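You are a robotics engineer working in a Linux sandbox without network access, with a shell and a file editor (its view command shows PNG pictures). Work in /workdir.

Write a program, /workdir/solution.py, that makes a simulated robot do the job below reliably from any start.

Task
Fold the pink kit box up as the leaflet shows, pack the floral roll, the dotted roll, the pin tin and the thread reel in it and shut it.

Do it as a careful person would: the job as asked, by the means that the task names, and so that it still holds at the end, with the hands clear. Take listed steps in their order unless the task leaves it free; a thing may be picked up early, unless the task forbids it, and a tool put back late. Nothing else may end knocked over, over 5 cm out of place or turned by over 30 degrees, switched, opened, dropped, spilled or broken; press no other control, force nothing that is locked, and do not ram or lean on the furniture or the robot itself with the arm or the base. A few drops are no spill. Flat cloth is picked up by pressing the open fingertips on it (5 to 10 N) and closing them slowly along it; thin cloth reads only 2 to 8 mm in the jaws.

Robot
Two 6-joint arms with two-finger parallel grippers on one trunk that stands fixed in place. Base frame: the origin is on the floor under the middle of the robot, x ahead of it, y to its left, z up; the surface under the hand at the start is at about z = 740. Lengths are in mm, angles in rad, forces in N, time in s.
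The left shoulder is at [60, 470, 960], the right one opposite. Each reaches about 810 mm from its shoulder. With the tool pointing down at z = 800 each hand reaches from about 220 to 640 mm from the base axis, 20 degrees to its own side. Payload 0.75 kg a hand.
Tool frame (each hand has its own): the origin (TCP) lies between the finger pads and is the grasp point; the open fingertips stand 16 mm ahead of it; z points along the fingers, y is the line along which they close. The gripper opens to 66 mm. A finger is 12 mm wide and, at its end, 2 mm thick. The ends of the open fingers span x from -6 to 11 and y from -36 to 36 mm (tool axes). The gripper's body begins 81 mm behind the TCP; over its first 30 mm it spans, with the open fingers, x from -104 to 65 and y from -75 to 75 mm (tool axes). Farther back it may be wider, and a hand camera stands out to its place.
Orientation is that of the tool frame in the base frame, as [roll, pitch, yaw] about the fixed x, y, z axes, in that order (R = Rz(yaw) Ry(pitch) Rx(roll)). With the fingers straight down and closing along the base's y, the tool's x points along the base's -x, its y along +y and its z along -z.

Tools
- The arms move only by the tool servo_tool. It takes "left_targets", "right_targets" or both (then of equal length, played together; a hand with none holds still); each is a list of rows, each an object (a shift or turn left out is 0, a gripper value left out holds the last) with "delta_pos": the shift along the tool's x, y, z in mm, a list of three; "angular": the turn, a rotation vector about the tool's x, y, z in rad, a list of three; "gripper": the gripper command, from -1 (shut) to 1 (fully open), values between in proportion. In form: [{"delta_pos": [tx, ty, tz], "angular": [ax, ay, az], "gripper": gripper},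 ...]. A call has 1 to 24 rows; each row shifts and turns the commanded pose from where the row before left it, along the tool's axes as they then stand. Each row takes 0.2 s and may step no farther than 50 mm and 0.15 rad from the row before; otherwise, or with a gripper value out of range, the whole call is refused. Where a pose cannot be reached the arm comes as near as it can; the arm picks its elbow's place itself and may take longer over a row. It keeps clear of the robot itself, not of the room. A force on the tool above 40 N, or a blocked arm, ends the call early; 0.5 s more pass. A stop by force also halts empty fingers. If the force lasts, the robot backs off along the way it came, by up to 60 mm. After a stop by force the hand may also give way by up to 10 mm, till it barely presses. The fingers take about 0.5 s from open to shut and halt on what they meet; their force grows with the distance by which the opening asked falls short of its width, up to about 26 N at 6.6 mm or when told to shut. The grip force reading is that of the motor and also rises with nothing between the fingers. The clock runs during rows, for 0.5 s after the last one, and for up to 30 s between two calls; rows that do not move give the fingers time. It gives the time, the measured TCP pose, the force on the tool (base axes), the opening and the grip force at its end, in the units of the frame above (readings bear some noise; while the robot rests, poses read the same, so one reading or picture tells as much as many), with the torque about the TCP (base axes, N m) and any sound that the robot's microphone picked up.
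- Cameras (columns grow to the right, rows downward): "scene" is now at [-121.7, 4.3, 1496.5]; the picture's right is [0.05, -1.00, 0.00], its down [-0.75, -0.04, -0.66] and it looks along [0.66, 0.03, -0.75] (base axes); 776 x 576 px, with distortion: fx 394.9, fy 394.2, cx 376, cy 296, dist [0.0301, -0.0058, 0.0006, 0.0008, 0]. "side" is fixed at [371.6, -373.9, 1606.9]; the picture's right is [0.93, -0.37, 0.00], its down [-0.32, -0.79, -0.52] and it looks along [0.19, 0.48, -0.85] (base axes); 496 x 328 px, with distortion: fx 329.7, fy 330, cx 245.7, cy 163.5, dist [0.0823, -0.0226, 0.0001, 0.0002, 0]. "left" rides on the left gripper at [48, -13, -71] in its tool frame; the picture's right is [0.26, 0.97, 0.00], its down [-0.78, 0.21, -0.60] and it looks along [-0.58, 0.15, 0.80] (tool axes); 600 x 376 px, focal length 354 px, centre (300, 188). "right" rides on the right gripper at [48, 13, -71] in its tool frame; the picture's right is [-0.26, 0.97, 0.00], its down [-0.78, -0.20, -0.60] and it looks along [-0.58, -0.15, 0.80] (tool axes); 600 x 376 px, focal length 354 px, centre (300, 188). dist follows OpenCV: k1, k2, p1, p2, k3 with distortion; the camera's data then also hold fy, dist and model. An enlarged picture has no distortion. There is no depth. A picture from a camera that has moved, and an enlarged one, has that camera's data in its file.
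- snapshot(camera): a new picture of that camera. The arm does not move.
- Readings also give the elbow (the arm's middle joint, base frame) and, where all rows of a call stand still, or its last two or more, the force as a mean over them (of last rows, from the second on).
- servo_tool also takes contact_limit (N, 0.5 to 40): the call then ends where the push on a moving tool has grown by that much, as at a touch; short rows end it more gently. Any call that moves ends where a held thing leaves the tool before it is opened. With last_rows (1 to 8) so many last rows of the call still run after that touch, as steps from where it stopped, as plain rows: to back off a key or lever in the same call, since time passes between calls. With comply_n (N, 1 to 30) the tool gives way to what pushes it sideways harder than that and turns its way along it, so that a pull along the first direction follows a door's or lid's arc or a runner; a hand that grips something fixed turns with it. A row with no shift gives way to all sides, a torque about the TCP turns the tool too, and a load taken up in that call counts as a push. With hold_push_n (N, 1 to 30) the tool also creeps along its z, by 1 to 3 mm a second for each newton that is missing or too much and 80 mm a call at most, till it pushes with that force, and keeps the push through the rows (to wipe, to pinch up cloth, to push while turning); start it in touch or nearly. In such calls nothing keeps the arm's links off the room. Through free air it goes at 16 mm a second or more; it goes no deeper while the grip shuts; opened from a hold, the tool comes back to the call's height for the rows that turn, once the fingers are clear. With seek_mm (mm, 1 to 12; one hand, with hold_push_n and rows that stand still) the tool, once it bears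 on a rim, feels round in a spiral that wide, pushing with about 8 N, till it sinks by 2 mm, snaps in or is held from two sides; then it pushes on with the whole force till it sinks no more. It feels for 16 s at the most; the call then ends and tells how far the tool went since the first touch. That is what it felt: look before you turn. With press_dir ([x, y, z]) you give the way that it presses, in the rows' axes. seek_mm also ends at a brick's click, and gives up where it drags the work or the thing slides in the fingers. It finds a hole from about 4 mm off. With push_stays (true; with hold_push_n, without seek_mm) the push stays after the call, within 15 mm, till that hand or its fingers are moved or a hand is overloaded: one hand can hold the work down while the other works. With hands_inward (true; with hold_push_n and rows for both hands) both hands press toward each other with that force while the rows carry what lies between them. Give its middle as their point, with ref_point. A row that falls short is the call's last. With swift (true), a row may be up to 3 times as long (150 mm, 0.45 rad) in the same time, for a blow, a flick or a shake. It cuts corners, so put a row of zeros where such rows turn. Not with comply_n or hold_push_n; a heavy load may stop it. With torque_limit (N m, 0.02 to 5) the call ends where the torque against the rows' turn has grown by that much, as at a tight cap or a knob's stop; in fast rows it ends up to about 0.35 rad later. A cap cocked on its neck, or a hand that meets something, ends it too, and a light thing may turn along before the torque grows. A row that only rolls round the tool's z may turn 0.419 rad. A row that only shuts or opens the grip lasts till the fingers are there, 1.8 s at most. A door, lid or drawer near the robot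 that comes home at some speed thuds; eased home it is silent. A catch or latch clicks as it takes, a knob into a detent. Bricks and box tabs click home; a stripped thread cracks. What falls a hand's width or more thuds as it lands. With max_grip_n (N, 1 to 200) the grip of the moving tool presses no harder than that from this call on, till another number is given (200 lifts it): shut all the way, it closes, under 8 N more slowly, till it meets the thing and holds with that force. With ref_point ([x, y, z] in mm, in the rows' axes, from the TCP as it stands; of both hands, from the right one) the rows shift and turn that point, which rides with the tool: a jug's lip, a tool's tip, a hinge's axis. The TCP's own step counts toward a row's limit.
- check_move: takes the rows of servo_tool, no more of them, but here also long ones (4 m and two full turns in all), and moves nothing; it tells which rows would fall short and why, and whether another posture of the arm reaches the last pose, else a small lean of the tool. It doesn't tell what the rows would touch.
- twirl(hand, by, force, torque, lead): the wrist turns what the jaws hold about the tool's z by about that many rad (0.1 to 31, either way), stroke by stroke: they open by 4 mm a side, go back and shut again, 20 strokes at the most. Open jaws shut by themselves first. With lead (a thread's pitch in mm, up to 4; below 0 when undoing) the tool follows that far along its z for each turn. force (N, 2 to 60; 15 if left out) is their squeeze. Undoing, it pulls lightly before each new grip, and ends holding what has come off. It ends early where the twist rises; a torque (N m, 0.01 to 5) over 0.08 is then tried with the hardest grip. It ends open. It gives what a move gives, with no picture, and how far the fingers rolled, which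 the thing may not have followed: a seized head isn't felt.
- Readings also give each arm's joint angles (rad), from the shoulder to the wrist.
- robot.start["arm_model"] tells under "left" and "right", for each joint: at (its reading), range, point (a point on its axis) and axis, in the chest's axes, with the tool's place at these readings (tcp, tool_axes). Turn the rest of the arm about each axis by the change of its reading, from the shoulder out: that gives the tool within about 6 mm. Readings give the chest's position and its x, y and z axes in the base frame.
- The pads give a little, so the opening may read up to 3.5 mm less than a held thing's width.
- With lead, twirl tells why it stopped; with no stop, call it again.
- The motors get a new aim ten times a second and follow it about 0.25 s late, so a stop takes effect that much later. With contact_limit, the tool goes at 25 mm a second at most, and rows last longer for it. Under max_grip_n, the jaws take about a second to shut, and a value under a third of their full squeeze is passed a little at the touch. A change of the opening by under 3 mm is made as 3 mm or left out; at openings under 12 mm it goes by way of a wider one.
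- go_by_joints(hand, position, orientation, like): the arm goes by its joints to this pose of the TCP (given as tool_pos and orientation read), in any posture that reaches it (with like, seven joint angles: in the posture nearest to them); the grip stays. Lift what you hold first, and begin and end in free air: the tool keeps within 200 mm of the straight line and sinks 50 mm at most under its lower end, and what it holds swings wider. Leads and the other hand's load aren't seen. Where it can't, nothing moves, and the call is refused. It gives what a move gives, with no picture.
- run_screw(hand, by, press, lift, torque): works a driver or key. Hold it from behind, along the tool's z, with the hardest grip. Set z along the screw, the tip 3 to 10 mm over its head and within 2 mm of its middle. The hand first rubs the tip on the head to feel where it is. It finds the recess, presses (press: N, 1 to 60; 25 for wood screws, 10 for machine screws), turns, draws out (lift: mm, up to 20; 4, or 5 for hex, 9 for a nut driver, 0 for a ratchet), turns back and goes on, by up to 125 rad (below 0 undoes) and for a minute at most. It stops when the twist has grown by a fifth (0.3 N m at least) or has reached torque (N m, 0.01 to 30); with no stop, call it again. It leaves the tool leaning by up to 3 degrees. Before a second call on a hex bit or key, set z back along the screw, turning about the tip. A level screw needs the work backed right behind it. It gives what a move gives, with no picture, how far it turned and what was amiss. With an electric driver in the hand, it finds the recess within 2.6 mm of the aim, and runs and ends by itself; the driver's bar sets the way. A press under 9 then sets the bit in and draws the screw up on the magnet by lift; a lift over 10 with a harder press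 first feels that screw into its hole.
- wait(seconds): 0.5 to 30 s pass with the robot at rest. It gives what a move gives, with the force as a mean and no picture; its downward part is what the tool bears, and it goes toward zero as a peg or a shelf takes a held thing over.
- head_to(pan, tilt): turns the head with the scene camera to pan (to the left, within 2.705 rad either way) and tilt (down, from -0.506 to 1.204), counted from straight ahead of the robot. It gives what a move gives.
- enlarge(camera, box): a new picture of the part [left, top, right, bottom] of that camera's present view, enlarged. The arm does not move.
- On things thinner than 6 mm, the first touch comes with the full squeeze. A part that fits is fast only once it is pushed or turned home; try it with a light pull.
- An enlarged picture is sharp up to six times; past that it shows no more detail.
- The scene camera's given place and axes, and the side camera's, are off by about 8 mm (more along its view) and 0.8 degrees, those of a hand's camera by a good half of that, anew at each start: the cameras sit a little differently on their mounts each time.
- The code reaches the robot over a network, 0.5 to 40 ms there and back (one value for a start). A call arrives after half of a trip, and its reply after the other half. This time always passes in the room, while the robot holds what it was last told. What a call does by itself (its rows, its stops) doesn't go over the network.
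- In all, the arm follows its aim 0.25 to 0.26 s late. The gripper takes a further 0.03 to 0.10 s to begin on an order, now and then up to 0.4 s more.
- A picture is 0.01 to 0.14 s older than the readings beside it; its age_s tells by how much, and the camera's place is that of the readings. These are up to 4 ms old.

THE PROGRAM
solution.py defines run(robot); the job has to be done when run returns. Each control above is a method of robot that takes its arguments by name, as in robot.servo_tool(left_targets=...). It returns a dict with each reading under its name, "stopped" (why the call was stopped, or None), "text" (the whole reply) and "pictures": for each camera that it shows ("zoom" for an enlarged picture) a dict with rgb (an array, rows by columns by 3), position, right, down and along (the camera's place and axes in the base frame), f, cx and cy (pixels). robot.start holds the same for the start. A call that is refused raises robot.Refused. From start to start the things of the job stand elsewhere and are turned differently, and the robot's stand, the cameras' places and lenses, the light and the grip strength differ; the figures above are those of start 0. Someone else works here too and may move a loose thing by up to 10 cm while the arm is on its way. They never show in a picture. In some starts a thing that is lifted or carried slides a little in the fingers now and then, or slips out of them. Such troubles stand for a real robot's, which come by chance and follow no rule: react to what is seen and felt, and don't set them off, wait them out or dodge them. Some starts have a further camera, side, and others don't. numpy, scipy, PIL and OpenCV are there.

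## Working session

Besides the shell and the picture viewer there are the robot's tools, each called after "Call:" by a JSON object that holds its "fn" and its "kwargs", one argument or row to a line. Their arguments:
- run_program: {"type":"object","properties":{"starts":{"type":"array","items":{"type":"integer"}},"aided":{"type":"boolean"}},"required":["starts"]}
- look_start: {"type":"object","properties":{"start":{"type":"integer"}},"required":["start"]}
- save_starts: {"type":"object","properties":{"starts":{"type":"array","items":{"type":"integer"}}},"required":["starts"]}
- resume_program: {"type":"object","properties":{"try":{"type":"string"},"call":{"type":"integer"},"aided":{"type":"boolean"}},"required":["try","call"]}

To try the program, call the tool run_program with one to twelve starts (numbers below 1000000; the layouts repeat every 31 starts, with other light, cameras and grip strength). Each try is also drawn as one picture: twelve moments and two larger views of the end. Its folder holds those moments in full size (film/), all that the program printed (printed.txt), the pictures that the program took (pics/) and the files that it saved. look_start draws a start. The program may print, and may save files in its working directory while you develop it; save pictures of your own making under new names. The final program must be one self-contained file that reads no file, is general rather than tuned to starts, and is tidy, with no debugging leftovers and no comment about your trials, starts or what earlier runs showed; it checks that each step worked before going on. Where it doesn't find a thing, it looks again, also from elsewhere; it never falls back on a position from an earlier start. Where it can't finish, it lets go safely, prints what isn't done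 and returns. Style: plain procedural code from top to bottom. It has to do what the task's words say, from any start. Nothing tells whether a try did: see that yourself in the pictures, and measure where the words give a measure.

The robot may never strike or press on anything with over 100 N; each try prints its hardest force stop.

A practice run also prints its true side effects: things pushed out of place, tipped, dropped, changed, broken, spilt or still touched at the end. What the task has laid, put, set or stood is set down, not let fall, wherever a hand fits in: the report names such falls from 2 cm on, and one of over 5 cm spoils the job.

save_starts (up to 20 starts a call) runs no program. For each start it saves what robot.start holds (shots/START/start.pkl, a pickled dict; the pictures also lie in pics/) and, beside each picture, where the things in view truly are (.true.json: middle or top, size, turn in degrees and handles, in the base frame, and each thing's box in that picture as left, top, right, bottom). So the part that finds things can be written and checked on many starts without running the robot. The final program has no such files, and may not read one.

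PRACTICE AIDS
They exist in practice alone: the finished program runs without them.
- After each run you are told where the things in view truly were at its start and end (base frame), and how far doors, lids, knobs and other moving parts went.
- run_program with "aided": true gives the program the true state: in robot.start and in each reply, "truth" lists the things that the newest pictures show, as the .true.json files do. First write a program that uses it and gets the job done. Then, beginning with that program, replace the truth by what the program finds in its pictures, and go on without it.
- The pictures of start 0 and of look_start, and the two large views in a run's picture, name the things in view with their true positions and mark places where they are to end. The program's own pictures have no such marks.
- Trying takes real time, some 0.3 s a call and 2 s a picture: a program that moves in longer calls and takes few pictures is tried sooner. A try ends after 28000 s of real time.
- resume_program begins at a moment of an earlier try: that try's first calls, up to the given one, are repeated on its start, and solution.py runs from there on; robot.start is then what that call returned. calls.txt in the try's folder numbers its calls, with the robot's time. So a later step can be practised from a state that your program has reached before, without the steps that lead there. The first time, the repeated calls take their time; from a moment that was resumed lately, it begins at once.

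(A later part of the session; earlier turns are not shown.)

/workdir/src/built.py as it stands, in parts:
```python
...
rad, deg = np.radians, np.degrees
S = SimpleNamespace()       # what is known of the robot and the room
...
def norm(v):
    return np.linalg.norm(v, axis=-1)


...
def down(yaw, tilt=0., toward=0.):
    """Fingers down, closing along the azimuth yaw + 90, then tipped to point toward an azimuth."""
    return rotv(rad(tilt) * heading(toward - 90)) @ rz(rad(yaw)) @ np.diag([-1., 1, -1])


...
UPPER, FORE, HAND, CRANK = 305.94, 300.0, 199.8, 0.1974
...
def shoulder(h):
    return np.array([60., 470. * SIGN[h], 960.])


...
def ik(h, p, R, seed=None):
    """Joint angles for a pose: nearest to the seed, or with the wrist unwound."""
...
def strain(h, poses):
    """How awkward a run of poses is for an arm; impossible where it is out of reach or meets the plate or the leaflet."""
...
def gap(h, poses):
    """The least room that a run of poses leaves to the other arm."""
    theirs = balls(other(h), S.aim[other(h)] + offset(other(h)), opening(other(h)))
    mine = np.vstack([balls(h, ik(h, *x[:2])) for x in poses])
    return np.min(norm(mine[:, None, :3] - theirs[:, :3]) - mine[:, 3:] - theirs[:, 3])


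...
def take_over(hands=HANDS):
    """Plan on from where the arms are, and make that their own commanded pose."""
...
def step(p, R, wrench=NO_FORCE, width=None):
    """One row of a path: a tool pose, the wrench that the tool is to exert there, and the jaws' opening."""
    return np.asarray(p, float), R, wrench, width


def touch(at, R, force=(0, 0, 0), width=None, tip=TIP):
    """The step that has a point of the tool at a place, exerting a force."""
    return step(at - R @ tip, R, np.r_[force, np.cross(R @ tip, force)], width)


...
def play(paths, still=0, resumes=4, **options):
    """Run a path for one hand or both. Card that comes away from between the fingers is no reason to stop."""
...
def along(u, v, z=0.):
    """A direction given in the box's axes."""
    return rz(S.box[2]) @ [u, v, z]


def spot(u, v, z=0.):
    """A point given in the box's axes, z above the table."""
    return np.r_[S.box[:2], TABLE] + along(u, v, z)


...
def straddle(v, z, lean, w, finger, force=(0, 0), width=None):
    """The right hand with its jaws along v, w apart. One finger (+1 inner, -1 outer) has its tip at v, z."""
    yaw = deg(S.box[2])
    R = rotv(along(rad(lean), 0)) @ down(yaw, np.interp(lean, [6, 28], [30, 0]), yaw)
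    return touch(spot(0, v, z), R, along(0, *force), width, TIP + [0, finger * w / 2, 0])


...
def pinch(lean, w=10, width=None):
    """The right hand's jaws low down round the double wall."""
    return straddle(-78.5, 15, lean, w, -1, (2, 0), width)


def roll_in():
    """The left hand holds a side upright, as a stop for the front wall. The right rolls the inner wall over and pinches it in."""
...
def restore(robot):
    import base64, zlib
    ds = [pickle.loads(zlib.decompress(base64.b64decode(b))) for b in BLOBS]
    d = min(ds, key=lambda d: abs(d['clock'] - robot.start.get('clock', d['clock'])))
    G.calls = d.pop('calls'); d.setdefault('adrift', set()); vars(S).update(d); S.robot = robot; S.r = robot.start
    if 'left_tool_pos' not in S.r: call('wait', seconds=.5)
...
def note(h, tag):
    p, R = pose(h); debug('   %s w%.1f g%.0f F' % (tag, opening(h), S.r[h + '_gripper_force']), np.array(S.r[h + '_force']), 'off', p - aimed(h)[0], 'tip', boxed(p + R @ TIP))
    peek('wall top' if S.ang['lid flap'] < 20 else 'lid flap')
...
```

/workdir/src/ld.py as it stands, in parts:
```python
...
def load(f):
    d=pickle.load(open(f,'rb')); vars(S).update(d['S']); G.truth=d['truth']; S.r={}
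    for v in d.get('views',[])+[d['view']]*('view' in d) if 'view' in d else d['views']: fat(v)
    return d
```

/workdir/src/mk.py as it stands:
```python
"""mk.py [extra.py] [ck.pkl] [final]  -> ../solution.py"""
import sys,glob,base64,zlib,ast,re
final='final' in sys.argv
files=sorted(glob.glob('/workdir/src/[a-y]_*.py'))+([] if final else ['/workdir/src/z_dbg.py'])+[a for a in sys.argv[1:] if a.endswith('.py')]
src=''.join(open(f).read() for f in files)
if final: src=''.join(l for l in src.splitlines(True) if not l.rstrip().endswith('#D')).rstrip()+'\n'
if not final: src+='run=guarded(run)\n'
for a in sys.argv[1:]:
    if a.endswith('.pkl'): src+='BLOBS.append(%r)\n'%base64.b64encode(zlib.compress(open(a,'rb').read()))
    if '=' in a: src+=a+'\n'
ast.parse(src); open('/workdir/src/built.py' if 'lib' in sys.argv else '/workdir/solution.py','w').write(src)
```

```bash
cd /workdir; cat src/x3.py; cat lg.sh; ls; ls runs 2>/dev/null | tail -20
```

```text
def straddle(v, z, lean, w, finger, force=(0, 0), width=None, sway=15):
    yaw = deg(S.box[2])
    R = rotv(along(rad(lean), 0)) @ down(yaw, np.interp(lean, [6, 35], [30, 2]), yaw)
    return touch(spot(0, v, z), R, along(0, *force), width, TIP + [0, finger * w / 2, 0])


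def roll_step(wall, roll, lean, radius, squeeze):
    top = min(66, roll / 2)
    angles = dict(zip(FRONT, (wall, top, roll - top)))
    F, t = placed('inner wall', angles, np.zeros(3))
    tip, normal = (t + F @ [0, -128.4 - radius, -CARD / 2])[1:], F[1:, 2]
    F, t = placed('front wall', angles, np.zeros(3))
    corner, face = (t + F @ [0, -123, -CARD / 2])[1:], F[1:, 2]
    out, up = -heading(lean)[:2], heading(lean + 90)[:2]
    tip = tip + out * 2.5 * (normal @ out < 0)
    w = min(56, max((corner - tip) @ face / (out @ face), (corner - tip) @ (out - .11 * up))) if roll > 50 else 56
    force = normal * np.interp(roll, [15, 30, 120], [50, 150, 250]) / radius
    return straddle(tip[0], tip[1] - TABLE, lean, w, 1, (max(force[0], 0), force[1]), w - squeeze)


def top_press(z, force=0, v=-66.5):
    yaw = deg(S.box[2])
    return touch(spot(82, v, z), down(yaw + 78, 43, yaw - 102), -force * UP, 0, TIP - [5, 0, 0])


def run(robot):
    restore(robot)
    take_over()
    h, (wall, top, inner) = 'right', (S.ang[name] for name in FRONT)
    grip = clamp_side('left', 'right side', 20, (-28,), 21, (1,))
    play({'left': [touch(p + R @ TIP, R, along(-3, 0, -21)) for p, R in map(grip, ramp(S.ang['right side'], 94, 4))]}, 1)
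    roll = top + inner
    way = [(wall - 12, roll, 35, 30, 0), (89, max(20, roll), 35, 32, 0), (89, 60, 35, 35, 0), (89, 90, 35, 36, 0), (89, 120, 25, 36, 2), (89, 150, 5, 35, 3)]
    first = roll_step(*way[0])
    before = first[0] + along(0, -22, 0), first[1]
    travel(h, before, width=56)
    play({h: line(before, first, 12)}, 1, max_grip_n=200)
    trim(h)
    for k in range(1, len(way)):
        play({h: [roll_step(*x) for x in through(way[k - 1:k + 1], [5, 8, 5, 5])]}, 1)
        if k > 1:
            note(h, 'way %d' % k)
    play({h: [straddle(-78.5, 15, lean, 26, -1, (2, 0)) for lean in (0, -5)]}, 1)
    play({h: [straddle(-78.5, 15, lean, w, -1, (2, 0), w - 8) for w, lean in ((22, -3), (18, 0), (15, 2), (8, 2))]}, 2)
    note(h, 'pinched')
    lift_off('left', 45, 36)
    S.box[:2] += (pose(h)[0] + pose(h)[1] @ TIP - spot(0, -73.2))[:2] @ along(0, 1)[:2] * along(0, 1)[:2]
    S.trim['left'] = np.zeros(3)
    play({'left': line(aimed('left'), top_press(64), 25) + [top_press(64)] * 2}, 1)
    note('left', 'above')
    trim('left')
    for f in (8, 16, 22, 28):
        play({'left': [top_press(49, f - 4), top_press(49, f)]}, 1)
        note('left', 'press %d' % f)
    play({h: [straddle(-78.5, 15, -4, 10, -1)]}, 2)
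    note(h, 'rocked')
    for g in (16, 11, 6):
        play({h: [straddle(-78.5, 15, -4, 10, -1)]}, 3, max_grip_n=g)
        note(h, 'eased %d' % g)
    play({h: [straddle(-78.5, 15, 0, 10, -1, width=24)]}, 3, max_grip_n=200)
    lift_off('left', 20)
    note(h, 'open')
#!/bin/sh
# lg.sh RUN START FROM_PATTERN [N]
grep -v -e shares -e ' lift |' -e bears -e 'TEXT.*stopped in' /workdir/runs/$1_start$2/log.txt | sed -n "/$3/,\$p" | head -${4:-60} | sed -E '/peek/ s/(Lbe|Rbe|Lfe|Rfe|Lside|Rside)=(8[4-9]|9[0-5]) ?//g' | cut -c1-190
dev
geo.py
lg.sh
m.png
pics
rect.py
runs
shots
solution.py
src
start0
summ.py
058_start0
058_start19
058_start27
058_start8
059_start0
059_start17
059_start23
059_start28
060_start0
060_start17
060_start23
060_start28
061_start28
062_start28
063_start28
064_start28
065_start28
066_start28
067_start28
068_start28
```

```bash
cd /workdir; for r in 065 066 067; do echo "--- $r"; sed -E '/peek/ s/(Lbe|Rbe|Lside|Rside)=(8[4-9]|9[0-5]) ?//g' runs/${r}_start28/log.txt | grep -v -e shares -e TEXT | cut -c1-170 | head -40; done
```

```text
--- 065
clamp right side cost 1.9 -28 1
   card 2.1 [-0.7 -0.1 -0.6]
   way 2 w41.8 g0 F [-2.2 -6.5  5.5] off [ 0.6 -4.8 -5.2] tip [ 30.6 -66.7  54.6]
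     peek c281 front=91 inner=23 Lfe=97 Lside=80 Rfe=91 top=41
   way 3 w51.2 g1 F [-1.4 -2.8  7.2] off [ 0.4 -5.7 -5. ] tip [ 30.3 -63.3  33.8]
     peek c283 front=90 inner=31 Lfe=97 Rfe=91 top=67
   way 4 w42.2 g2 F [-0.2 -1.5  5.7] off [ 0.6 -5.5 -3.9] tip [ 30.6 -64.4  20.8]
     peek c285 front=90 inner=62 Lfe=93 Rfe=91 top=69
STOP stopped in row 7 (right hand): the held thing left the tool; the commanded pose is now the measured one
   way 5 w22.3 g2 F [3.3 2.  4.6] off [-0.4 -2.7 -4.3] tip [ 29.5 -67.8  14.7]
     peek c290 front=88 inner=88 Lfe=89 Rfe=91 top=72
   pinched w8.4 g18 F [1.3 2.7 1.2] off [-0.9  1.6 -0.3] tip [ 29.  -72.9  14.9]
     peek c293 front=90 inner=111 Lfe=90 Rfe=90 top=69
ASTRAY left [329.1 207.7 866.7] [308.5 202.4 865. ]
Traceback (most recent call last):
  File "solution.py", line 1813, in g
    try: f(robot)
         ~^^^^^^^
  File "solution.py", line 1866, in run
    travel('left', (p + along(0, 210, 50), R), 100, 0)
    ~~~~~~^^^^^^^^^^^^^^^^^^^^^^^^^^^^^^^^^^^^^^^^^^^^
  File "solution.py", line 344, in travel
    play({h: route(h, goal, height, width)}, still)
    ~~~~^^^^^^^^^^^^^^^^^^^^^^^^^^^^^^^^^^^^^^^^^^^
  File "solution.py", line 315, in play
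    raise Stopped('the arm did not follow')
<run_path>.Stopped: the arm did not follow

--- 066
clamp right side cost 1.9 -28 1
   card 2.1 [-0.1  0.2 -0.4]
   way 2 w41.4 g0 F [-1.7 -6.7  5.9] off [ 0.9 -4.3 -4.7] tip [  0.8 -66.2  55.1]
     peek c281 front=91 inner=23 Lfe=96 Lside=80 Rfe=91 top=39
   way 3 w51.7 g0 F [ 0.4 -3.3  7.7] off [ 0.6 -5.  -4.4] tip [  0.5 -62.6  34.4]
     peek c283 front=91 inner=27 Lfe=98 Rfe=91 top=66
   way 4 w41.4 g1 F [ 0.5 -0.7  6.4] off [ 0.6 -4.4 -2.5] tip [  0.6 -63.2  22.2]
     peek c285 front=89 inner=52 Lfe=92 Rfe=91 top=75
STOP stopped in row 9 (right hand): the held thing left the tool; the commanded pose is now the measured one
   way 5 w22.3 g3 F [-0.8  1.6  4.8] off [-1.  -2.4 -3.1] tip [ -1.1 -67.5  15.9]
     peek c290 front=88 inner=84 Lfe=90 Rfe=91 top=76
   pinched w8.6 g18 F [-1.4  1.3  1.1] off [-2.2  2.4 -0.1] tip [ -2.3 -72.1  15. ]
     peek c293 front=90 inner=111 Lfe=90 Rfe=90 top=69
   above w0.0 g17 F [-6.2  4.1  2.1] off [-0.9  2.9 -0.5] tip [ 80.3 -67.2  66.9]
     peek c296 front=90 inner=111 Lfe=90 Rfe=90 top=69
   press 8 w0.0 g16 F [-3.7  3.8 11.5] off [-1.6  3.6 -5.4] tip [ 79.5 -66.3  46.9]
     peek c298 front=90 inner=110 Lfe=90 Rfe=90 top=70
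   press 16 w0.0 g17 F [-5.8  5.6 20.4] off [-1.3  3.1 -5.3] tip [ 79.7 -66.8  47. ]
     peek c300 front=90 inner=110 Lfe=90 Rfe=90 top=70
   press 22 w0.0 g17 F [-0.6  2.1 24.6] off [-1.2  2.8 -5.2] tip [ 79.8 -67.1  47. ]
     peek c302 front=90 inner=110 Lfe=90 Rfe=90 top=71
   press 28 w0.0 g17 F [-3.7  3.  30.2] off [-1.1  2.8 -5.1] tip [ 79.9 -67.1  47.1]
     peek c304 front=90 inner=109 Lfe=90 Rfe=90 top=71
   rocked w9.0 g19 F [-4.6 -9.2  3.3] off [-0.9 -0.8  0.2] tip [ -0.9 -74.4  14.8]
     peek c306 front=90 inner=103 Lfe=90 Rfe=90 top=78
  HEARD click, click
   eased 16 w9.0 g14 F [-3.8 -9.4  3.2] off [-0.8 -0.6  0.2] tip [ -0.8 -74.2  14.8]
     peek c308 front=90 inner=100 Lfe=90 Rfe=90 top=80
   eased 11 w9.2 g11 F [-4.5 -9.2  3.2] off [-0.8 -0.5  0.1] tip [ -0.8 -74.1  14.7]
     peek c310 front=90 inner=100 Lfe=90 Rfe=90 top=80
   eased 6 w9.4 g7 F [-4.8 -8.2  3.3] off [-0.6 -0.3  0. ] tip [ -0.8 -73.9  14.6]
     peek c312 front=90 inner=97 Lfe=90 Rfe=90 top=83
   open w24.6 g0 F [ 1.9  4.7 -1.6] off [1.6 0.8 3.9] tip [  1.6 -72.6  18.9]
     peek c315 front=89 inner=92 Lfe=90 Rfe=90 top=87
--- 067
== raised0 done: call 270, clock 599, real 2 | front=49 top=12 inner=3 Lside=79 Lfe=88 Lbe=87 Rside=79 Rfe=95 Rbe=97
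clamp right side cost 1.9 -28 1
   card 2.1 [-1.3  0.9 -1.9]
STOP stopped in row 14 (right hand): the held thing left the tool; the commanded pose is now the measured one
   rolled w23.1 g2 F [-1.5 -1.7  5. ] off [-1.7 -2.2 -5.7] tip [ -1.8 -67.4  13.2]
     peek c283 front=88 inner=87 Lfe=89 Rfe=91 top=73
   pinched w8.6 g13 F [ 0.3  1.8 -0.1] off [-2.5  3.5 -2.5] tip [ -2.6 -71.   12.6]
     peek c286 front=90 inner=111 Lfe=90 Rfe=90 top=69
   pressed w0.0 g17 F [ 3.9 -2.7 33.2] off [-2.  -1.6  3. ] tip [ 79.1 -73.1  53.3]
     peek c290 front=90 inner=110 Lfe=90 Rfe=90 top=71
  HEARD click, click
   eased w9.2 g8 F [-0.9 -3.9 -0.3] off [-1.6 -0.5 -2.1] tip [ -1.7 -74.   12.5]
     peek c294 front=90 inner=95 Lfe=90 Rfe=90 top=86
  c301 t647 box 378 67 -0.2 (+9 +0 -0) front=88(89) top=68(85!) inner=104(94!) Rfe=95(90!)
== fold_front done: call 302, clock 653, real 127 | front=88 top=68 inner=104 Lside=88 Lfe=88 Lbe=87 Rside=92 Rfe=95 Rbe=96
stroke left lid wing from 0 goal 137 cost 1.3 at 0
   grazing -2.5
   bears 20
   bite 51.8 | t-2.3 w49.8 g6 l4 z34 I(-0.8 -0.2) foot 0.7
   lift | t16.7 w48.1 g13 l11 z29 I(-0.6 -0.5) foot 0.7
   top 44.3 | t43.4 w42.4 g10 l11 z34 I(-0.4 -0.8) foot 0.7
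     peek c312 Lfe=90 Lwg=62 
  c315 t674 box 378 67 -0.3 (+9 +0 -0) top=69(85!) Lwg=29(28)
stroke left lid wing from 29 goal 137 cost 1.3 at 0
   bears 25
   bite 54.9 | t-2.0 w51.7 g6 l0 z27 I(0.2 0.1) foot 0.5
   top 34.0 | t42.9 w23.9 g0 l4 z25 I(1.0 -0.6) foot 0.5
     peek c323 Lfe=90 Lwg=116 
  c326 t692 box 377 67 -0.5 (+9 +0 -0) Lwg=60(60)
fold over left lid wing from 60 goal 163 cost 1.2 at 0
   bears 30
   over | t16.6 w19.7 g1 l7 z31 I(14.0 -0.6) foot 0.9
     peek c333 Lfe=90 Lwg=132 
  c337 t722 box 392 62 -4.1 (+9 +1 -0) Lwg=74(74)
fold over left lid wing from 74 goal 172 cost 1.3 at 0
   bears 27
STOP stopped in row 9 (left hand): the force on the tool passed its limit at 51 N (the readings are from after the stop); the commanded pose is now the measured one
FAILED fold_over stopped in row 9 (left hand): the force on the tool passed its limit at 51 N (the readings are from after the stop); the commanded pose is now the measur
  c349 t736 box 403 54 -8.7 (+9 -0 +0) Lwg=80(80)
fold over left lid wing from 80 goal 172 cost 1.5 at -1
```

```bash
cd /workdir; sed -E '/peek/ s/(Lbe|Rbe|Lside|Rside)=(8[4-9]|9[0-5]) ?//g' runs/068_start28/log.txt | grep -v -e shares -e TEXT | cut -c1-150 | head -100
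```

```text
== raised0 done: call 270, clock 599, real 2 | front=49 top=12 inner=3 Lside=79 Lfe=88 Lbe=87 Rside=79 Rfe=95 Rbe=97
clamp right side cost 1.9 -28 1
   card 2.1 [-0.7 -0.1 -0.6]
STOP stopped in row 14 (right hand): the held thing left the tool; the commanded pose is now the measured one
   rolled w22.3 g2 F [-0.7 -2.2  3.7] off [ 0.6 -2.3 -3.1] tip [  0.5 -67.4  15.9]
     peek c283 front=89 inner=92 Lfe=91 Rfe=91 top=68
   pinched w8.4 g22 F [1.2 3.1 0.3] off [-0.6  3.5  0.1] tip [ -0.6 -71.   15.3]
     peek c286 front=90 inner=114 Lfe=90 Rfe=90 top=65
   pressed w0.0 g17 F [-0.2  0.8 28.1] off [-1.   4.  -1.9] tip [ 80.1 -67.4  48.2]
     peek c290 back=-1 front=90 inner=112 Lfe=90 Rfe=90 top=68
   eased w9.2 g7 F [-2.3 -5.9  0. ] off [-0.3 -0.5  0.7] tip [ -0.4 -74.   15.3]
     peek c294 front=90 inner=109 Lfe=90 Rfe=90 top=71
   pressed w0.0 g17 F [-3.1  1.5 30.4] off [-1.   0.7  1.1] tip [ 80.1 -73.3  51.5]
     peek c299 back=-1 front=90 inner=115 Lfe=90 Rfe=90 top=65
   eased w9.0 g8 F [-2.  -5.7 -3.1] off [-2.1  5.   2.5] tip [ -2.2 -68.3  17.1]
     peek c303 front=90 inner=114 Lfe=90 Rfe=90 top=66
   pressed w0.0 g17 F [-3.2  0.2 31.8] off [-0.7 -0.5  1.2] tip [ 80.4 -70.   51.6]
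     peek c308 back=-1 front=90 inner=117 Lfe=90 Rfe=90 top=63
   eased w9.0 g7 F [ 0.9  2.8 -4.3] off [-1.7  7.   2.6] tip [ -1.7 -66.1  17.2]
     peek c312 front=90 inner=115 Lfe=90 Rfe=90 top=65
STOP stopped in row 1 (right hand): the held thing left the tool; the commanded pose is now the measured one
LOOK FAILED 0
LOOK FAILED 1
  c331 t682 box 378 58 1.1 (+9 +1 +0) front=48(52!) top=43(32!) inner=61(69!) Lside=83 Lfe=76(83!) Lbe=87(86) Rside=83 Rfe=93 Rbe=95
== raised1 done: call 331, clock 682, real 231 | front=48 top=43 inner=61 Lside=83 Lfe=76 Lbe=87 Rside=83 Rfe=93 Rbe=95
clamp right side cost 1.9 -28 1
   card 2.1 [-0.3  0.8 -1.2]
   rolled w25.0 g1 F [-2.2 -3.2  2.9] off [-3.  -0.3 -4.8] tip [ -3.2 -65.4  14.1]
     peek c340 front=89 inner=104 Lfe=89 Rfe=90 top=55
   pinched w8.6 g16 F [-0.3  3.1  0.3] off [-1.8  6.1  1.5] tip [ -1.8 -68.3  16.6]
     peek c343 front=90 inner=119 Lfe=90 Rfe=90 top=61
STOP stopped in row 6 (left hand): the force on the tool passed its limit at 40 N (the readings are from after the stop); the commanded pose is now th
FAILED lock_front stopped in row 6 (left hand): the force on the tool passed its limit at 40 N (the readings are from after the stop); the commanded p
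LOOK FAILED 0
LOOK FAILED 1
  c363 t753 box 363 47 -0.1 (+9 +1 -0) front=48(52!) top=49(40!) inner=63(71!) Lside=83 Lfe=76(83!) Lbe=87(86) Rside=83 Rfe=93 Rbe=95
== raised2 done: call 363, clock 753, real 395 | front=48 top=49 inner=63 Lside=83 Lfe=76 Lbe=87 Rside=83 Rfe=93 Rbe=95
clamp right side cost 1.9 -28 1
   card 2.1 [-0.9  1.1 -0.5]
   rolled w25.2 g1 F [-2.2 -2.6  3.9] off [-3.4 -1.  -4.4] tip [ -3.6 -66.1  14.6]
     peek c372 front=89 inner=104 Lfe=89 Rfe=90 top=56
   pinched w8.8 g11 F [-0.8 -0.4  0.5] off [-2.9  5.3  0.7] tip [ -3.  -69.1  15.8]
     peek c375 front=90 inner=119 Lfe=90 Rfe=90 top=60
   pressed w0.0 g17 F [-0.1  0.  23.8] off [ -5.4   8.8 -15.7] tip [ 75.6 -62.3  34.1]
     peek c379 front=90 inner=111 Lfe=90 Rfe=90 top=69
STOP stopped in row 4 (left hand): the force on the tool passed its limit at 40 N (the readings are from after the stop); the commanded pose is now th
FAILED lock_front stopped in row 4 (left hand): the force on the tool passed its limit at 40 N (the readings are from after the stop); the commanded p
LOOK FAILED 0
LOOK FAILED 1
  c399 t829 box 358 40 -4.8 (+9 -0 +0) front=48(52!) top=47(40!) inner=65(71!) Lside=83 Lfe=78(83!) Lbe=86(86) Rside=83 Rfe=59(88!) Rbe=94
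   found floral roll [ 372.8 -243.2   89. ] score 0.47 (+10 -1 -1 z754 tilt 0)
   found dotted roll [ 530.4 -184.1   90. ] score 0.97 (+8 -1 +0 z754 tilt 0)
   found pin tin [ 451.5 -162.9   89. ] score 0.92 (+10 +0 +0 z750 tilt 0)
   found thread reel [ 315.5 -158.4  161. ] score 0.61 (+10 -0 +7 z757 tilt 0)
shift thread reel right cost 0.9 az 60 lean (0, 0) to [ 290. -160.   90.]
   found thread reel [ 314.4 -159.3  161. ] score 0.79 (+8 -1 +7 z757 tilt 0)
   grip 30.9
   let go at 30.9 [-3.  -0.  -1.4]
   found floral roll [ 373.4 -242.5   89. ] score 0.49 (+10 -1 -1 z754 tilt 0)
   found dotted roll [ 531.4 -184.2   92. ] score 0.97 (+9 -1 +2 z754 tilt 0)
   found pin tin [ 451.5 -163.    90. ] score 0.93 (+10 +0 +1 z750 tilt 0)
   found thread reel [ 288. -159.  162.] score 0.59 (+9 -1 -23 z757 tilt 0)
slide cost 2.3 right side 0 -20 -1 3 [369.   49.9  -0. ] [380.  60.   0.]
   card 2.1 [-0.6  0.3  0.9]
  c419 t881 box 381 58 0.9 (+8 -0 -0) top=45(40!) inner=67(71!) Lside=83 Rside=83(83) Rfe=59(88!)
== raised3 done: call 420, clock 886, real 650 | front=49 top=45 inner=67 Lside=83 Lfe=82 Lbe=86 Rside=83 Rfe=59 Rbe=94
clamp right side cost 1.9 -28 1
   card 2.1 [-2.7  1.1 -2.6]
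   rolled w25.2 g0 F [-2.5 -1.6  4.2] off [-2.   0.9 -4.8] tip [ -2.2 -64.1  14.2]
     peek c429 front=89 inner=104 Lfe=89 Rfe=90 top=54
   pinched w8.4 g22 F [-1.6  1.   0.5] off [-0.2  5.5  1.8] tip [ -0.1 -68.9  17. ]
     peek c432 front=90 inner=119 Lfe=90 Rfe=90 top=60
STOP stopped in row 6 (left hand): the force on the tool passed its limit at 40 N (the readings are from after the stop); the commanded pose is now th
FAILED lock_front stopped in row 6 (left hand): the force on the tool passed its limit at 40 N (the readings are from after the stop); the commanded p
LOOK FAILED 0
LOOK FAILED 1
  c452 t939 box 364 47 0.6 (+8 +1 -0) front=49(52!) top=51(40!) inner=60(71!) Lside=83 Lfe=74(83!) Lbe=68(86!) Rside=83 Rfe=59 Rbe=94
== raised4 done: call 452, clock 939, real 796 | front=49 top=51 inner=60 flap=1 Lside=83 Lfe=74 Lbe=68 Rside=83 Rfe=59 Rbe=94
clamp right side cost 1.9 -28 1
   card 2.1 [-1.1 -0.3 -0.5]
   rolled w25.0 g1 F [ 0.  -1.1  2.7] off [-2.  -0.5 -3.4] tip [ -2.2 -65.6  15.5]
     peek c461 front=89 inner=104 Lfe=89 Rfe=90 top=55
   pinched w8.6 g13 F [-1.7 -0.3  0. ] off [-0.6  5.6  3.2] tip [ -0.6 -69.   18.4]
     peek c464 front=90 inner=119 Lfe=90 Rfe=90 top=60
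   pressed w0.0 g17 F [-2.5  3.1 23.3] off [ -4.3   9.  -15.3] tip [ 76.7 -62.   34.6]
     peek c468 front=90 inner=112 Lfe=90 Rfe=90 top=68
   eased w8.8 g13 F [ -3.8 -10.2   1. ] off [1.7 3.  6.3] tip [  1.6 -70.4  20.9]
     peek c472 front=90 inner=113 Lfe=90 Rfe=90 top=67
   pressed w0.0 g16 F [ 2.5 -2.2 31.7] off [1.4 1.9 0.9] tip [ 82.6 -72.2  51.3]
     peek c477 back=-1 front=90 inner=115 Lfe=90 Rfe=90 top=65
   eased w8.8 g13 F [-0.5 -3.7 -4.2] off [1.  5.4 4.1] tip [  1.  -67.9  18.7]
     peek c481 front=90 inner=115 Lfe=90 Rfe=90 top=65
   pressed w0.0 g16 F [-2.5  0.9 30.2] off [-0.6 -0.1  1.1] tip [ 80.6 -69.6  51.4]
     peek c486 back=-1 front=90 inner=116 Lfe=90 Rfe=90 top=64
   eased w8.8 g13 F [ 0.2 -3.2 -4.8] off [-0.3  6.1  5.2] tip [ -0.2 -67.1  19.8]
     peek c490 front=90 inner=115 Lfe=90 Rfe=90 top=65
LOOK FAILED 0
LOOK FAILED 1
  c506 t1031 box 360 44 1.4 (+9 +0 +0) front=49(52) top=40(40) inner=72(71) Lside=83 Lfe=80(83) Lbe=70(86!) Rside=83 Rfe=59 Rbe=94
   found floral roll [ 372.6 -242.8   91. ] score 0.49 (+10 -1 +1 z754 tilt 0)
```

```bash
cd /workdir; for r in 061 062 063 064; do echo "--- $r"; sed -E '/peek/ s/(Lbe|Rbe|Lside|Rside|Lfe|Rfe)=[0-9]+ ?//g' runs/${r}_start28/log.txt | grep -v -e shares -e TEXT | cut -c1-110 | paste -sd' ' | sed -E 's/ +/ /g; s/off \[[^]]*\]//g; s/peek c[0-9]+//g' | cut -c1-2300; done; ls runs/064_start28
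```

```text
--- 061
clamp right side cost 1.9 -28 1 card 2.1 [ 2.3 -5. 11.1] clamped w2.3 g23 F [ 7.1 -3.9 28.7]  tip [102.1 15. 32.9]  front=51 inner=9 top=4 way 3 w25.8 g7 F [-0.5 -1.4 14. ]  tip [ 10.6 -68.7 48.9]  front=91 inner=24 top=57 way 4 w21.4 g5 F [ 1. 4.1 13.2]  tip [ 10.3 -73.1 36.7]  front=86 inner=51 top=82 way 5 w22.3 g7 F [ 4.2 6.6 13.1]  tip [ 5.6 -74.2 24.3]  front=89 inner=60 top=98 way 6 w22.1 g7 F [ 2.1 6.3 12.3]  tip [ 2.6 -70.8 19.1]  front=89 inner=60 top=98 way 7 w26.5 g3 F [-2. 0.8 2.6]  tip [ 1.3 -69. 9. ]  front=89 inner=61 top=97 way 8 w26.0 g4 F [-7.3 -9.4 2. ]  tip [ 1.3 -68.7 8.7]  front=89 inner=61 top=97 pinched w21.8 g20 F [0.7 3.5 0.6]  tip [ 3.1 -70. 7.5]  front=90 inner=84 top=80 eased 16 w21.0 g13 F [-1.8 1.5 10.2]  tip [ 3.1 -70.4 7.6]  front=90 inner=86 top=78 eased 12 w21.0 g12 F [-1.1 1.9 8.8]  tip [ 3.1 -70.4 7.6]  front=90 inner=86 top=78 eased 9 w21.0 g8 F [-1. -0.2 7.3]  tip [ 3.1 -70.4 7.6]  front=90 inner=86 top=78 eased 6 w21.2 g7 F [-1.6 -0.7 7.9]  tip [ 3.1 -70.4 7.6]  front=90 inner=86 top=78 open w22.7 g2 F [ 1.4 7.6 -5.2]  tip [ 3.8 -69.3 6.3]  front=90 inner=83 top=80
--- 062
clamp right side cost 1.9 -28 1 above w35.9 g0 F [ 0.8 -1.3 1.5]  tip [116.7 16.1 74.9]  front=51 inner=9 top=4 at w35.9 g0 F [ 1. -0.3 3. ]  tip [109.7 14.9 33.3]  front=51 inner=9 top=4 shut w2.1 g22 F [ 5.9 -2.9 7.1]  tip [107.2 15.3 30.9]  front=51 inner=9 top=4 over w22.7 g10 F [ 0.3 0.6 14.8]  tip [ 11.6 -69.8 40.7]  front=90 inner=44 top=72 STOP stopped in row 13 (right hand): the held thing left the tool; the commanded pose is now the measured one around w26.5 g3 F [-3.9 -6.4 7.5]  tip [ 11.3 -65.2 19.4]  front=90 inner=53 top=98 pinched w24.8 g18 F [3.4 6.7 0.5]  tip [ 13.5 -66.3 14. ]  front=90 inner=63 top=94 rocked 0 w21.0 g22 F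 [ 1.4 4.3 11.9]  tip [ 13.3 -67.7 14.9]  front=89 inner=68 top=92 rocked 6 w20.2 g19 F [ 0. 2.6 12.6]  tip [ 13.3 -68.3 15.3]  front=89 inner=69 top=92 rocked -7 w22.5 g22 F [-1.6 -3.9 9.1]  tip [ 13.6 -68. 14. ]  front=89 inner=70 top=90 rocked 6 w17.2 g22 F [-0.9 -0.8 11.8]  tip [ 13.3 -69.5 12.5]  front=88 inner=86 top=81 rocked -7 w18.9 g22 F [-3.3 -3.1 8.1]  tip [ 13.5 -69.5 11.4]  front=90 inner=89 top=78 eased 16 w18.9 g13 F [-3.4 -5.9 6.2]  tip [ 13.4 -69.7 11.4]  front=90 inner=91 top=76 eased 12 w18.7 g13 F [-2.3 -4.2 6.9]  tip [ 13.4 -69.8 11.4]  front=90 inner=92 top=76 eased 9 w18.7 g9 F [-2.4 -5. 6.6]  tip [ 13.4 -69.8 11.4]  front=90 inner=92 top=76 eased 6 w18.9 g7 F [-2.7 -4.9 6.7]  tip [ 13.3 -69.8 11.4]  front=90 inner=92 top=76 open w24.4 g1 F [ 4.5 10.3 -3.8]  tip [ 11.7 -68.1 11.2]  front=89 inner=85 top=77
--- 063
clamp right side cost 1.9 -28 1 card 2.1 [-0.4 -0.3 -0.6] way 2 w41.4 g0 F [-2.3 -7.8 6.2]  tip [ 30.9 -67.9 53.7]  front=91 inner=22 top=42 way 3 w50.8 g1 F [-1.8 -5.4 7.9]  tip [ 30.8 -64.7 33. ]  front=90 inner=33 top=67 way 4 w41.6 g2 F [-1.6 -2.9 6.7]  tip [ 30.9 -65.3 19.5]  front=90 inner=64 top=69 way 5 w24.4 g1 F [-1.2 -0.8 3.4]  tip [ 29.6 -68. 15.1]  front=88 inner=83 top=75 pinched w8.6 g22 F [2.9 1.9 2.7]  tip [ 29.6 -72.9 16.9]  front=90 inner=112 top=68 ASTRAY left [434.3 64.7 842.2] [307.4 -7.6 813. ] Traceback (most recent call last): File "solution.py", line 1813, in g try: f(robot) ~^^^^^^^ File "solution.py", line 1864, in run travel('left', top_press(62), 100, 0, 1) ~~~~~~^^^^^^^^^^^^^^^^^^^^^^^^^^^^^^^^^^ File "solution.py", line 344, in travel play({h: route(h, goal, height, width)}, still) ~~~~^^^^^^^^^^^^^^^^^^^^^^^^^^^^^^^^^^^^^^^^^^^ File "solution.py", line 315, in play raise Stopped('the arm did not follow')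 <run_path>.Stopped: the arm did not follow 
--- 064
clamp right side cost 1.9 -28 1 card 2.1 [-0.7 -0.1 -0.6] way 2 w41.8 g0 F [-1.9 -6. 5.5]  tip [ 31.1 -68.2 54. ]  front=91 inner=22 top=42 way 3 w51.2 g1 F [-2.8 -4.1 8.1]  tip [ 30.9 -64.9 32.7]  front=90 inner=33 top=67 way 4 w42.2 g2 F [-0.8 -2.2 6.7]  tip [ 31.3 -65.1 20.6]  front=90 inner=63 top=69 way 5 w24.1 g2 F [-1.4 -2.4 4.4]  tip [ 30.6 -67. 17. ]  front=90 inner=86 top=70 pinched w8.8 g11 F [ 0.1 -0.7 1.9]  tip [ 30.4 -73. 17.7]  front=90 inner=111 top=68 ASTRAY left [419.3 107.6 848.8] [308.2 142.4 865. ] Traceback (most recent call last): File "solution.py", line 1813, in g try: f(robot) ~^^^^^^^ File "solution.py", line 1865, in run travel('left', (p + along(0, 150, 50), R), 100, 0) ~~~~~~^^^^^^^^^^^^^^^^^^^^^^^^^^^^^^^^^^^^^^^^^^^^ File "solution.py", line 344, in travel play({h: route(h, goal, height, width)}, still) ~~~~^^^^^^^^^^^^^^^^^^^^^^^^^^^^^^^^^^^^^^^^^^^ File "solution.py", line 315, in play raise Stopped('the arm did not follow') <run_path>.Stopped: the arm did not follow 
calls.txt
film
film.png
log.txt
pics
printed.txt
solution.py
```

```bash
cd /workdir/src; cat > x5.py <<'E'


def run(robot):
    restore(robot)
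    take_over()
    h = 'right'
    roll_in()
    def rock(lean, f=0, fv=2, z=15):
        w = 9 + 33 * np.sin(rad(max(0, -lean)))
        return straddle(-78.5 + w - 9 - 33 * np.tan(rad(max(0, -lean))) + 9 - w + 0, z, lean, w, -1, (fv, -f))
    for lean in (-2, -5, -8, -11, -14, -17):
        play({h: [rock(lean + 1.5, 8), rock(lean, 8)]}, 1)
        note(h, 'rock %d' % lean)
        if S.clicks: break
    for g in (14, 8):
        play({h: [rock(lean, 8)]}, 3, max_grip_n=g)
        note(h, 'eased %d' % g)
    play({h: [rock(lean, 16)]}, 3)
    note(h, 'down')
    play({h: [step(*rock(lean)[:2], width=30)]}, 3, max_grip_n=200)
    note(h, 'open')
E
python3 mk.py x5.py ck28_raised.pkl; cat > /workdir/v.sh <<'E'
#!/bin/sh
# v.sh RUN START : compact log of a front experiment
sed -E '/peek/ s/(Lbe|Rbe|Lside|Rside|Lfe|Rfe)=(8[4-9]|9[0-5]) ?//g' /workdir/runs/$1_start$2/log.txt | grep -v -e shares -e TEXT -e found | cut -c1-170 | sed -E 's/ +/ /g' | awk '/peek/ {sub(/ peek c[0-9]+/,""); printf "  =>%s", $0; next} {printf "\n%s", $0}'; echo
E
chmod +x /workdir/v.sh
```

```text
(no output)
```

Call:
{"fn": "resume_program", "kwargs": {
  "try": "060_start28",
  "call": 268,
  "aided": true
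}}

```text
start 28: the program ran to its end; ended at 641 s after 38 calls; force stops 0; side effects: kit box is still touched; kit box inner is still touched; kit box right side is still touched; picture: runs/069_start28/film.png
truly, at the start (base frame, mm): pink kit box middle [407.0, 340.0, 741.0], turned -93.0 degrees; floral roll middle [470.0, 33.0, 754.0], turned 46.0 degrees; pink kit box inside top [409.0, 340.0, 743.0], turned -93.0 degrees; dotted roll middle [471.0, -60.0, 754.0], turned 83.0 degrees; pin tin middle [362.0, -104.0, 750.0], turned -74.0 degrees; thread reel middle [320.0, -5.0, 757.0], turned -151.0 degrees; pink kit box front wall middle [308.0, 345.0, 741.0], turned to -0.0 degrees (shut 90.0, open 0.0); pink kit box wall top middle [282.0, 346.0, 741.0], turned to -0.0 degrees (shut 90.0, open 0.0); pink kit box inner wall middle [257.0, 347.0, 741.0], turned to 0.0 degrees (shut 90.0, open 0.0); pink kit box left front ear middle [312.0, 469.0, 741.0], turned to -0.0 degrees (shut 90.0, open 0.0); pink kit box left side middle [413.0, 464.0, 741.0], turned to 0.0 degrees (shut 90.0, open 0.0); pink kit box right front ear middle [299.0, 221.0, 741.0], turned to -0.0 degrees (shut 90.0, open 0.0); pink kit box right side middle [401.0, 216.0, 741.0], turned to 0.0 degrees (shut 90.0, open 0.0); pink kit box back wall middle [506.0, 335.0, 741.0], turned to -0.0 degrees (shut 90.0, open 0.0); pink kit box left back ear middle [512.0, 459.0, 741.0], turned to 0.0 degrees (shut 90.0, open 0.0); pink kit box right back ear middle [500.0, 211.0, 741.0], turned to 0.0 degrees (shut 90.0, open 0.0)
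truly, at the end (base frame, mm): pink kit box middle [367.0, 63.0, 741.0], turned -1.0 degrees; floral roll middle [363.0, -242.0, 754.0], turned 0.0 degrees; pink kit box inside top [367.0, 65.0, 743.0], turned -1.0 degrees; dotted roll middle [522.0, -183.0, 754.0], turned 180.0 degrees; pin tin middle [441.0, -163.0, 750.0], turned -1.0 degrees; thread reel middle [306.0, -158.0, 757.0], turned -116.0 degrees; pink kit box front wall middle [366.0, -13.0, 764.0], turned to 90.1 degrees (shut 90.0, open 0.0); pink kit box inner wall middle [366.0, -7.0, 767.0], turned to 113.0 degrees (shut 90.0, open 0.0); pink kit box wall top middle [366.0, -10.0, 788.0], turned to 66.4 degrees (shut 90.0, open 0.0); pink kit box right side middle [468.0, 62.0, 764.0], turned to 92.0 degrees (shut 90.0, open 0.0); pink kit box right back ear middle [444.0, 134.0, 763.0], turned to 94.2 degrees (shut 90.0, open 0.0); pink kit box left front ear middle [293.0, -9.0, 765.0], turned to 89.7 degrees (shut 90.0, open 0.0); pink kit box right front ear middle [438.0, -11.0, 763.0], turned to 89.7 degrees (shut 90.0, open 0.0); pink kit box left side middle [265.0, 65.0, 764.0], turned to 88.1 degrees (shut 90.0, open 0.0); pink kit box back wall middle [369.0, 163.0, 741.0], turned to 0.0 degrees (shut 90.0, open 0.0); pink kit box left back ear middle [291.0, 139.0, 765.0], turned to 86.4 degrees (shut 90.0, open 0.0)
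truly, parts that move: pink kit box front wall turns from 90 (shut) to 0 (open) degrees: -0 at the start, -0 to 90.6 on the way, 90.1 at the end; pink kit box wall top turns from 90 (shut) to 0 (open) degrees: -0 at the start, -0 to 72.8 on the way, 66.4 at the end; pink kit box inner wall turns from 90 (shut) to 0 (open) degrees: 0 at the start, 0 to 113 on the way, 113 at the end; pink kit box left front ear turns from 90 (shut) to 0 (open) degrees: -0 at the start, -0 to 97.5 on the way, 89.7 at the end; pink kit box left side turns from 90 (shut) to 0 (open) degrees: 0 at the start, 0 to 88.3 on the way, 88.1 at the end; pink kit box right front ear turns from 90 (shut) to 0 (open) degrees: -0 at the start, -0 to 91.2 on the way, 89.7 at the end; pink kit box right side turns from 90 (shut) to 0 (open) degrees: 0 at the start, 0 to 92 on the way, 92 at the end; pink kit box back wall turns from 90 (shut) to 0 (open) degrees: -0 at the start, -0.1 to 0.1 on the way, 0 at the end
```

```bash
cd /workdir; ./v.sh 069 28
```

```text
clamp right side cost 1.9 -28 1
 card 2.1 [-1.1 0.9 -1.2]
STOP stopped in row 14 (right hand): the held thing left the tool; the commanded pose is now the measured one
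 rolled w22.3 g3 F [0.4 1.1 1.5] off [-1.5 -2.2 -5.2] tip [ -1.6 -67.4 13.8]  => front=88 inner=88 top=73
 pinched w8.6 g17 F [1.8 4.7 0.5] off [-2.6 4. -2.1] tip [ -2.6 -70.4 13.1]  => front=90 inner=111 top=69
 rock -2 w8.4 g16 F [-0.3 -1.3 9. ] off [-2.4 3.4 -1.4] tip [ -2.4 -71. 13.4]  => front=90 inner=111 top=69
 rock -5 w8.8 g18 F [0.5 0.5 7.3] off [-2.3 4.1 -1.6] tip [ -2.4 -71.1 12.8]  => front=90 inner=111 top=69
 rock -8 w9.4 g18 F [0.4 0.4 7.4] off [-2.3 5. -1.2] tip [ -2.4 -71.1 12.8]  => front=90 inner=111 top=69
 rock -11 w10.5 g22 F [-1.2 -1.8 8.8] off [-2.2 5.4 -0.8] tip [ -2.3 -71.6 12.6]  => front=90 inner=111 top=69
 rock -14 w12.6 g22 F [-1.3 -3.8 10.8] off [-2.2 5.7 -0.6] tip [ -2.3 -72.3 12.2]  => front=90 inner=111 top=69
 rock -17 w14.7 g22 F [-1.4 -5.7 9.3] off [-2.1 6.1 -0.2] tip [ -2.3 -73.2 11.9]  => front=90 inner=112 top=68
 eased 14 w15.1 g14 F [-1.1 -4.9 8.7] off [-2.2 6. -0.3] tip [ -2.3 -73.4 11.8]  => front=90 inner=112 top=68
 eased 8 w15.5 g10 F [-0.1 -0.6 9.4] off [-2.2 6. -0.4] tip [ -2.3 -73.4 11.7]  => front=90 inner=113 top=67
 down w15.8 g8 F [ 2.2 1.4 16.2] off [-2.7 5.5 -2.2] tip [ -2.7 -73.9 9.9]  => front=90 inner=113 top=67
 open w29.2 g0 F [-2.9 -3.1 5.6] off [-2.6 0.2 -0.6] tip [ -2.7 -79.5 11.7]  => front=90 inner=113 top=66
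```

```bash
cd /workdir/src; python3 mk.py lib; cat > o5.py <<'E'
from built import *
import pickle
d=pickle.load(open('ck28_raised.pkl','rb')); vars(S).update(d); S.cal[:]=0
S.r={'left_opening':0,'right_opening':9}
for bx,by in ((404,60),(404,80)):
  S.box=np.array([bx,by,0.])
  for ur in (0,-20):
    p,R=pinch(-4)[:2]; p=p+along(ur,0)
    S.aim['right']=ik('right',p,R)
    print('box',bx,by,'ur',ur,'R strain %.1f'%strain('right',[(p,R)]))
    for u,lean,az,roll in [(82,43,-102,78),(82,25,-90,90),(82,25,-90,60),(82,25,-90,120),(70,22,-90,90),(70,22,-90,60),(70,22,-90,120),(85,28,-90,90),(85,28,-90,120),(85,28,-90,135),(85,28,-90,180),(85,28,-90,0),(85,28,-90,-90)]:
        x=touch(spot(u,-68,49),down(roll,lean,az))
        print('   ',u,lean,az,roll,'strain %.1f gap %.0f reach %.0f'%(strain('left',[x]),gap('left',[x]),norm(x[0]-HAND*x[1][:,2]-shoulder('left'))),np.round(ik('left',*x[:2])[3:],1))
E
python3 o5.py
```

```text
box 404 60 ur 0 R strain 1.4
    82 43 -102 78 strain 1.9 gap 30 reach 565 [-0.8  1.  -1.6]
    82 25 -90 90 strain 2.9 gap -9 reach 574 [-0.4  1.  -2.1]
    82 25 -90 60 strain 2.4 gap -4 reach 576 [-0.4  1.  -1.6]
    82 25 -90 120 strain 3.4 gap -27 reach 574 [-0.4  1.  -2.7]
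    70 22 -90 90 strain 2.8 gap -17 reach 573 [-0.3  1.  -2.2]
    70 22 -90 60 strain 2.4 gap -15 reach 574 [-0.3  1.  -1.7]
    70 22 -90 120 strain 3.3 gap -38 reach 572 [-0.3  1.  -2.7]
    85 28 -90 90 strain 2.6 gap -2 reach 570 [-0.4  1.  -2.1]
    85 28 -90 120 strain 3.1 gap -22 reach 569 [-0.4  1.  -2.6]
    85 28 -90 135 strain 3.3 gap -21 reach 569 [-0.4  1.  -2.9]
    85 28 -90 180 strain 3.1 gap -14 reach 569 [-0.4  1.   2.6]
    85 28 -90 0 strain 1.2 gap 4 reach 573 [-0.4  1.  -0.5]
    85 28 -90 -90 strain 1.7 gap -7 reach 573 [-0.4  1.   1. ]
box 404 60 ur -20 R strain 1.5
    82 43 -102 78 strain 1.9 gap 44 reach 565 [-0.8  1.  -1.6]
    82 25 -90 90 strain 2.9 gap 2 reach 574 [-0.4  1.  -2.1]
    82 25 -90 60 strain 2.4 gap 15 reach 576 [-0.4  1.  -1.6]
    82 25 -90 120 strain 3.4 gap -11 reach 574 [-0.4  1.  -2.7]
    70 22 -90 90 strain 2.8 gap -10 reach 573 [-0.3  1.  -2.2]
    70 22 -90 60 strain 2.4 gap 4 reach 574 [-0.3  1.  -1.7]
    70 22 -90 120 strain 3.3 gap -23 reach 572 [-0.3  1.  -2.7]
    85 28 -90 90 strain 2.6 gap 8 reach 570 [-0.4  1.  -2.1]
    85 28 -90 120 strain 3.1 gap -6 reach 569 [-0.4  1.  -2.6]
    85 28 -90 135 strain 3.3 gap -3 reach 569 [-0.4  1.  -2.9]
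    85 28 -90 180 strain 3.1 gap -13 reach 569 [-0.4  1.   2.6]
    85 28 -90 0 strain 1.2 gap 16 reach 573 [-0.4  1.  -0.5]
    85 28 -90 -90 strain 1.7 gap 4 reach 573 [-0.4  1.   1. ]
box 404 80 ur 0 R strain 1.4
    82 43 -102 78 strain 1.5 gap 30 reach 554 [-0.9  1.  -1.5]
    82 25 -90 90 strain 2.1 gap -9 reach 561 [-0.4  1.  -2.1]
    82 25 -90 60 strain 1.7 gap -4 reach 562 [-0.4  1.  -1.6]
    82 25 -90 120 strain 2.6 gap -27 reach 560 [-0.4  1.  -2.6]
    70 22 -90 90 strain 2.2 gap -17 reach 559 [-0.3  1.  -2.2]
    70 22 -90 60 strain 1.6 gap -15 reach 560 [-0.3  1.  -1.6]
    70 22 -90 120 strain 2.7 gap -38 reach 558 [-0.3  1.  -2.7]
    85 28 -90 90 strain 2.0 gap -2 reach 557 [-0.5  0.9 -2. ]
    85 28 -90 120 strain 2.5 gap -22 reach 556 [-0.5  0.9 -2.5]
    85 28 -90 135 strain 2.8 gap -21 reach 556 [-0.5  0.9 -2.8]
    85 28 -90 180 strain 2.7 gap -14 reach 556 [-0.5  0.9  2.7]
    85 28 -90 0 strain 0.5 gap 4 reach 560 [-0.5  0.9 -0.5]
    85 28 -90 -90 strain 1.1 gap -7 reach 560 [-0.5  0.9  1.1]
box 404 80 ur -20 R strain 1.5
    82 43 -102 78 strain 1.5 gap 44 reach 554 [-0.9  1.  -1.5]
    82 25 -90 90 strain 2.1 gap 2 reach 561 [-0.4  1.  -2.1]
    82 25 -90 60 strain 1.7 gap 15 reach 562 [-0.4  1.  -1.6]
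    82 25 -90 120 strain 2.6 gap -11 reach 560 [-0.4  1.  -2.6]
    70 22 -90 90 strain 2.2 gap -10 reach 559 [-0.3  1.  -2.2]
    70 22 -90 60 strain 1.6 gap 4 reach 560 [-0.3  1.  -1.6]
    70 22 -90 120 strain 2.7 gap -23 reach 558 [-0.3  1.  -2.7]
    85 28 -90 90 strain 2.0 gap 8 reach 557 [-0.5  0.9 -2. ]
    85 28 -90 120 strain 2.5 gap -6 reach 556 [-0.5  0.9 -2.5]
    85 28 -90 135 strain 2.8 gap -3 reach 556 [-0.5  0.9 -2.8]
    85 28 -90 180 strain 2.7 gap -13 reach 556 [-0.5  0.9  2.7]
    85 28 -90 0 strain 0.5 gap 16 reach 560 [-0.5  0.9 -0.5]
    85 28 -90 -90 strain 1.1 gap 4 reach 560 [-0.5  0.9  1.1]
```

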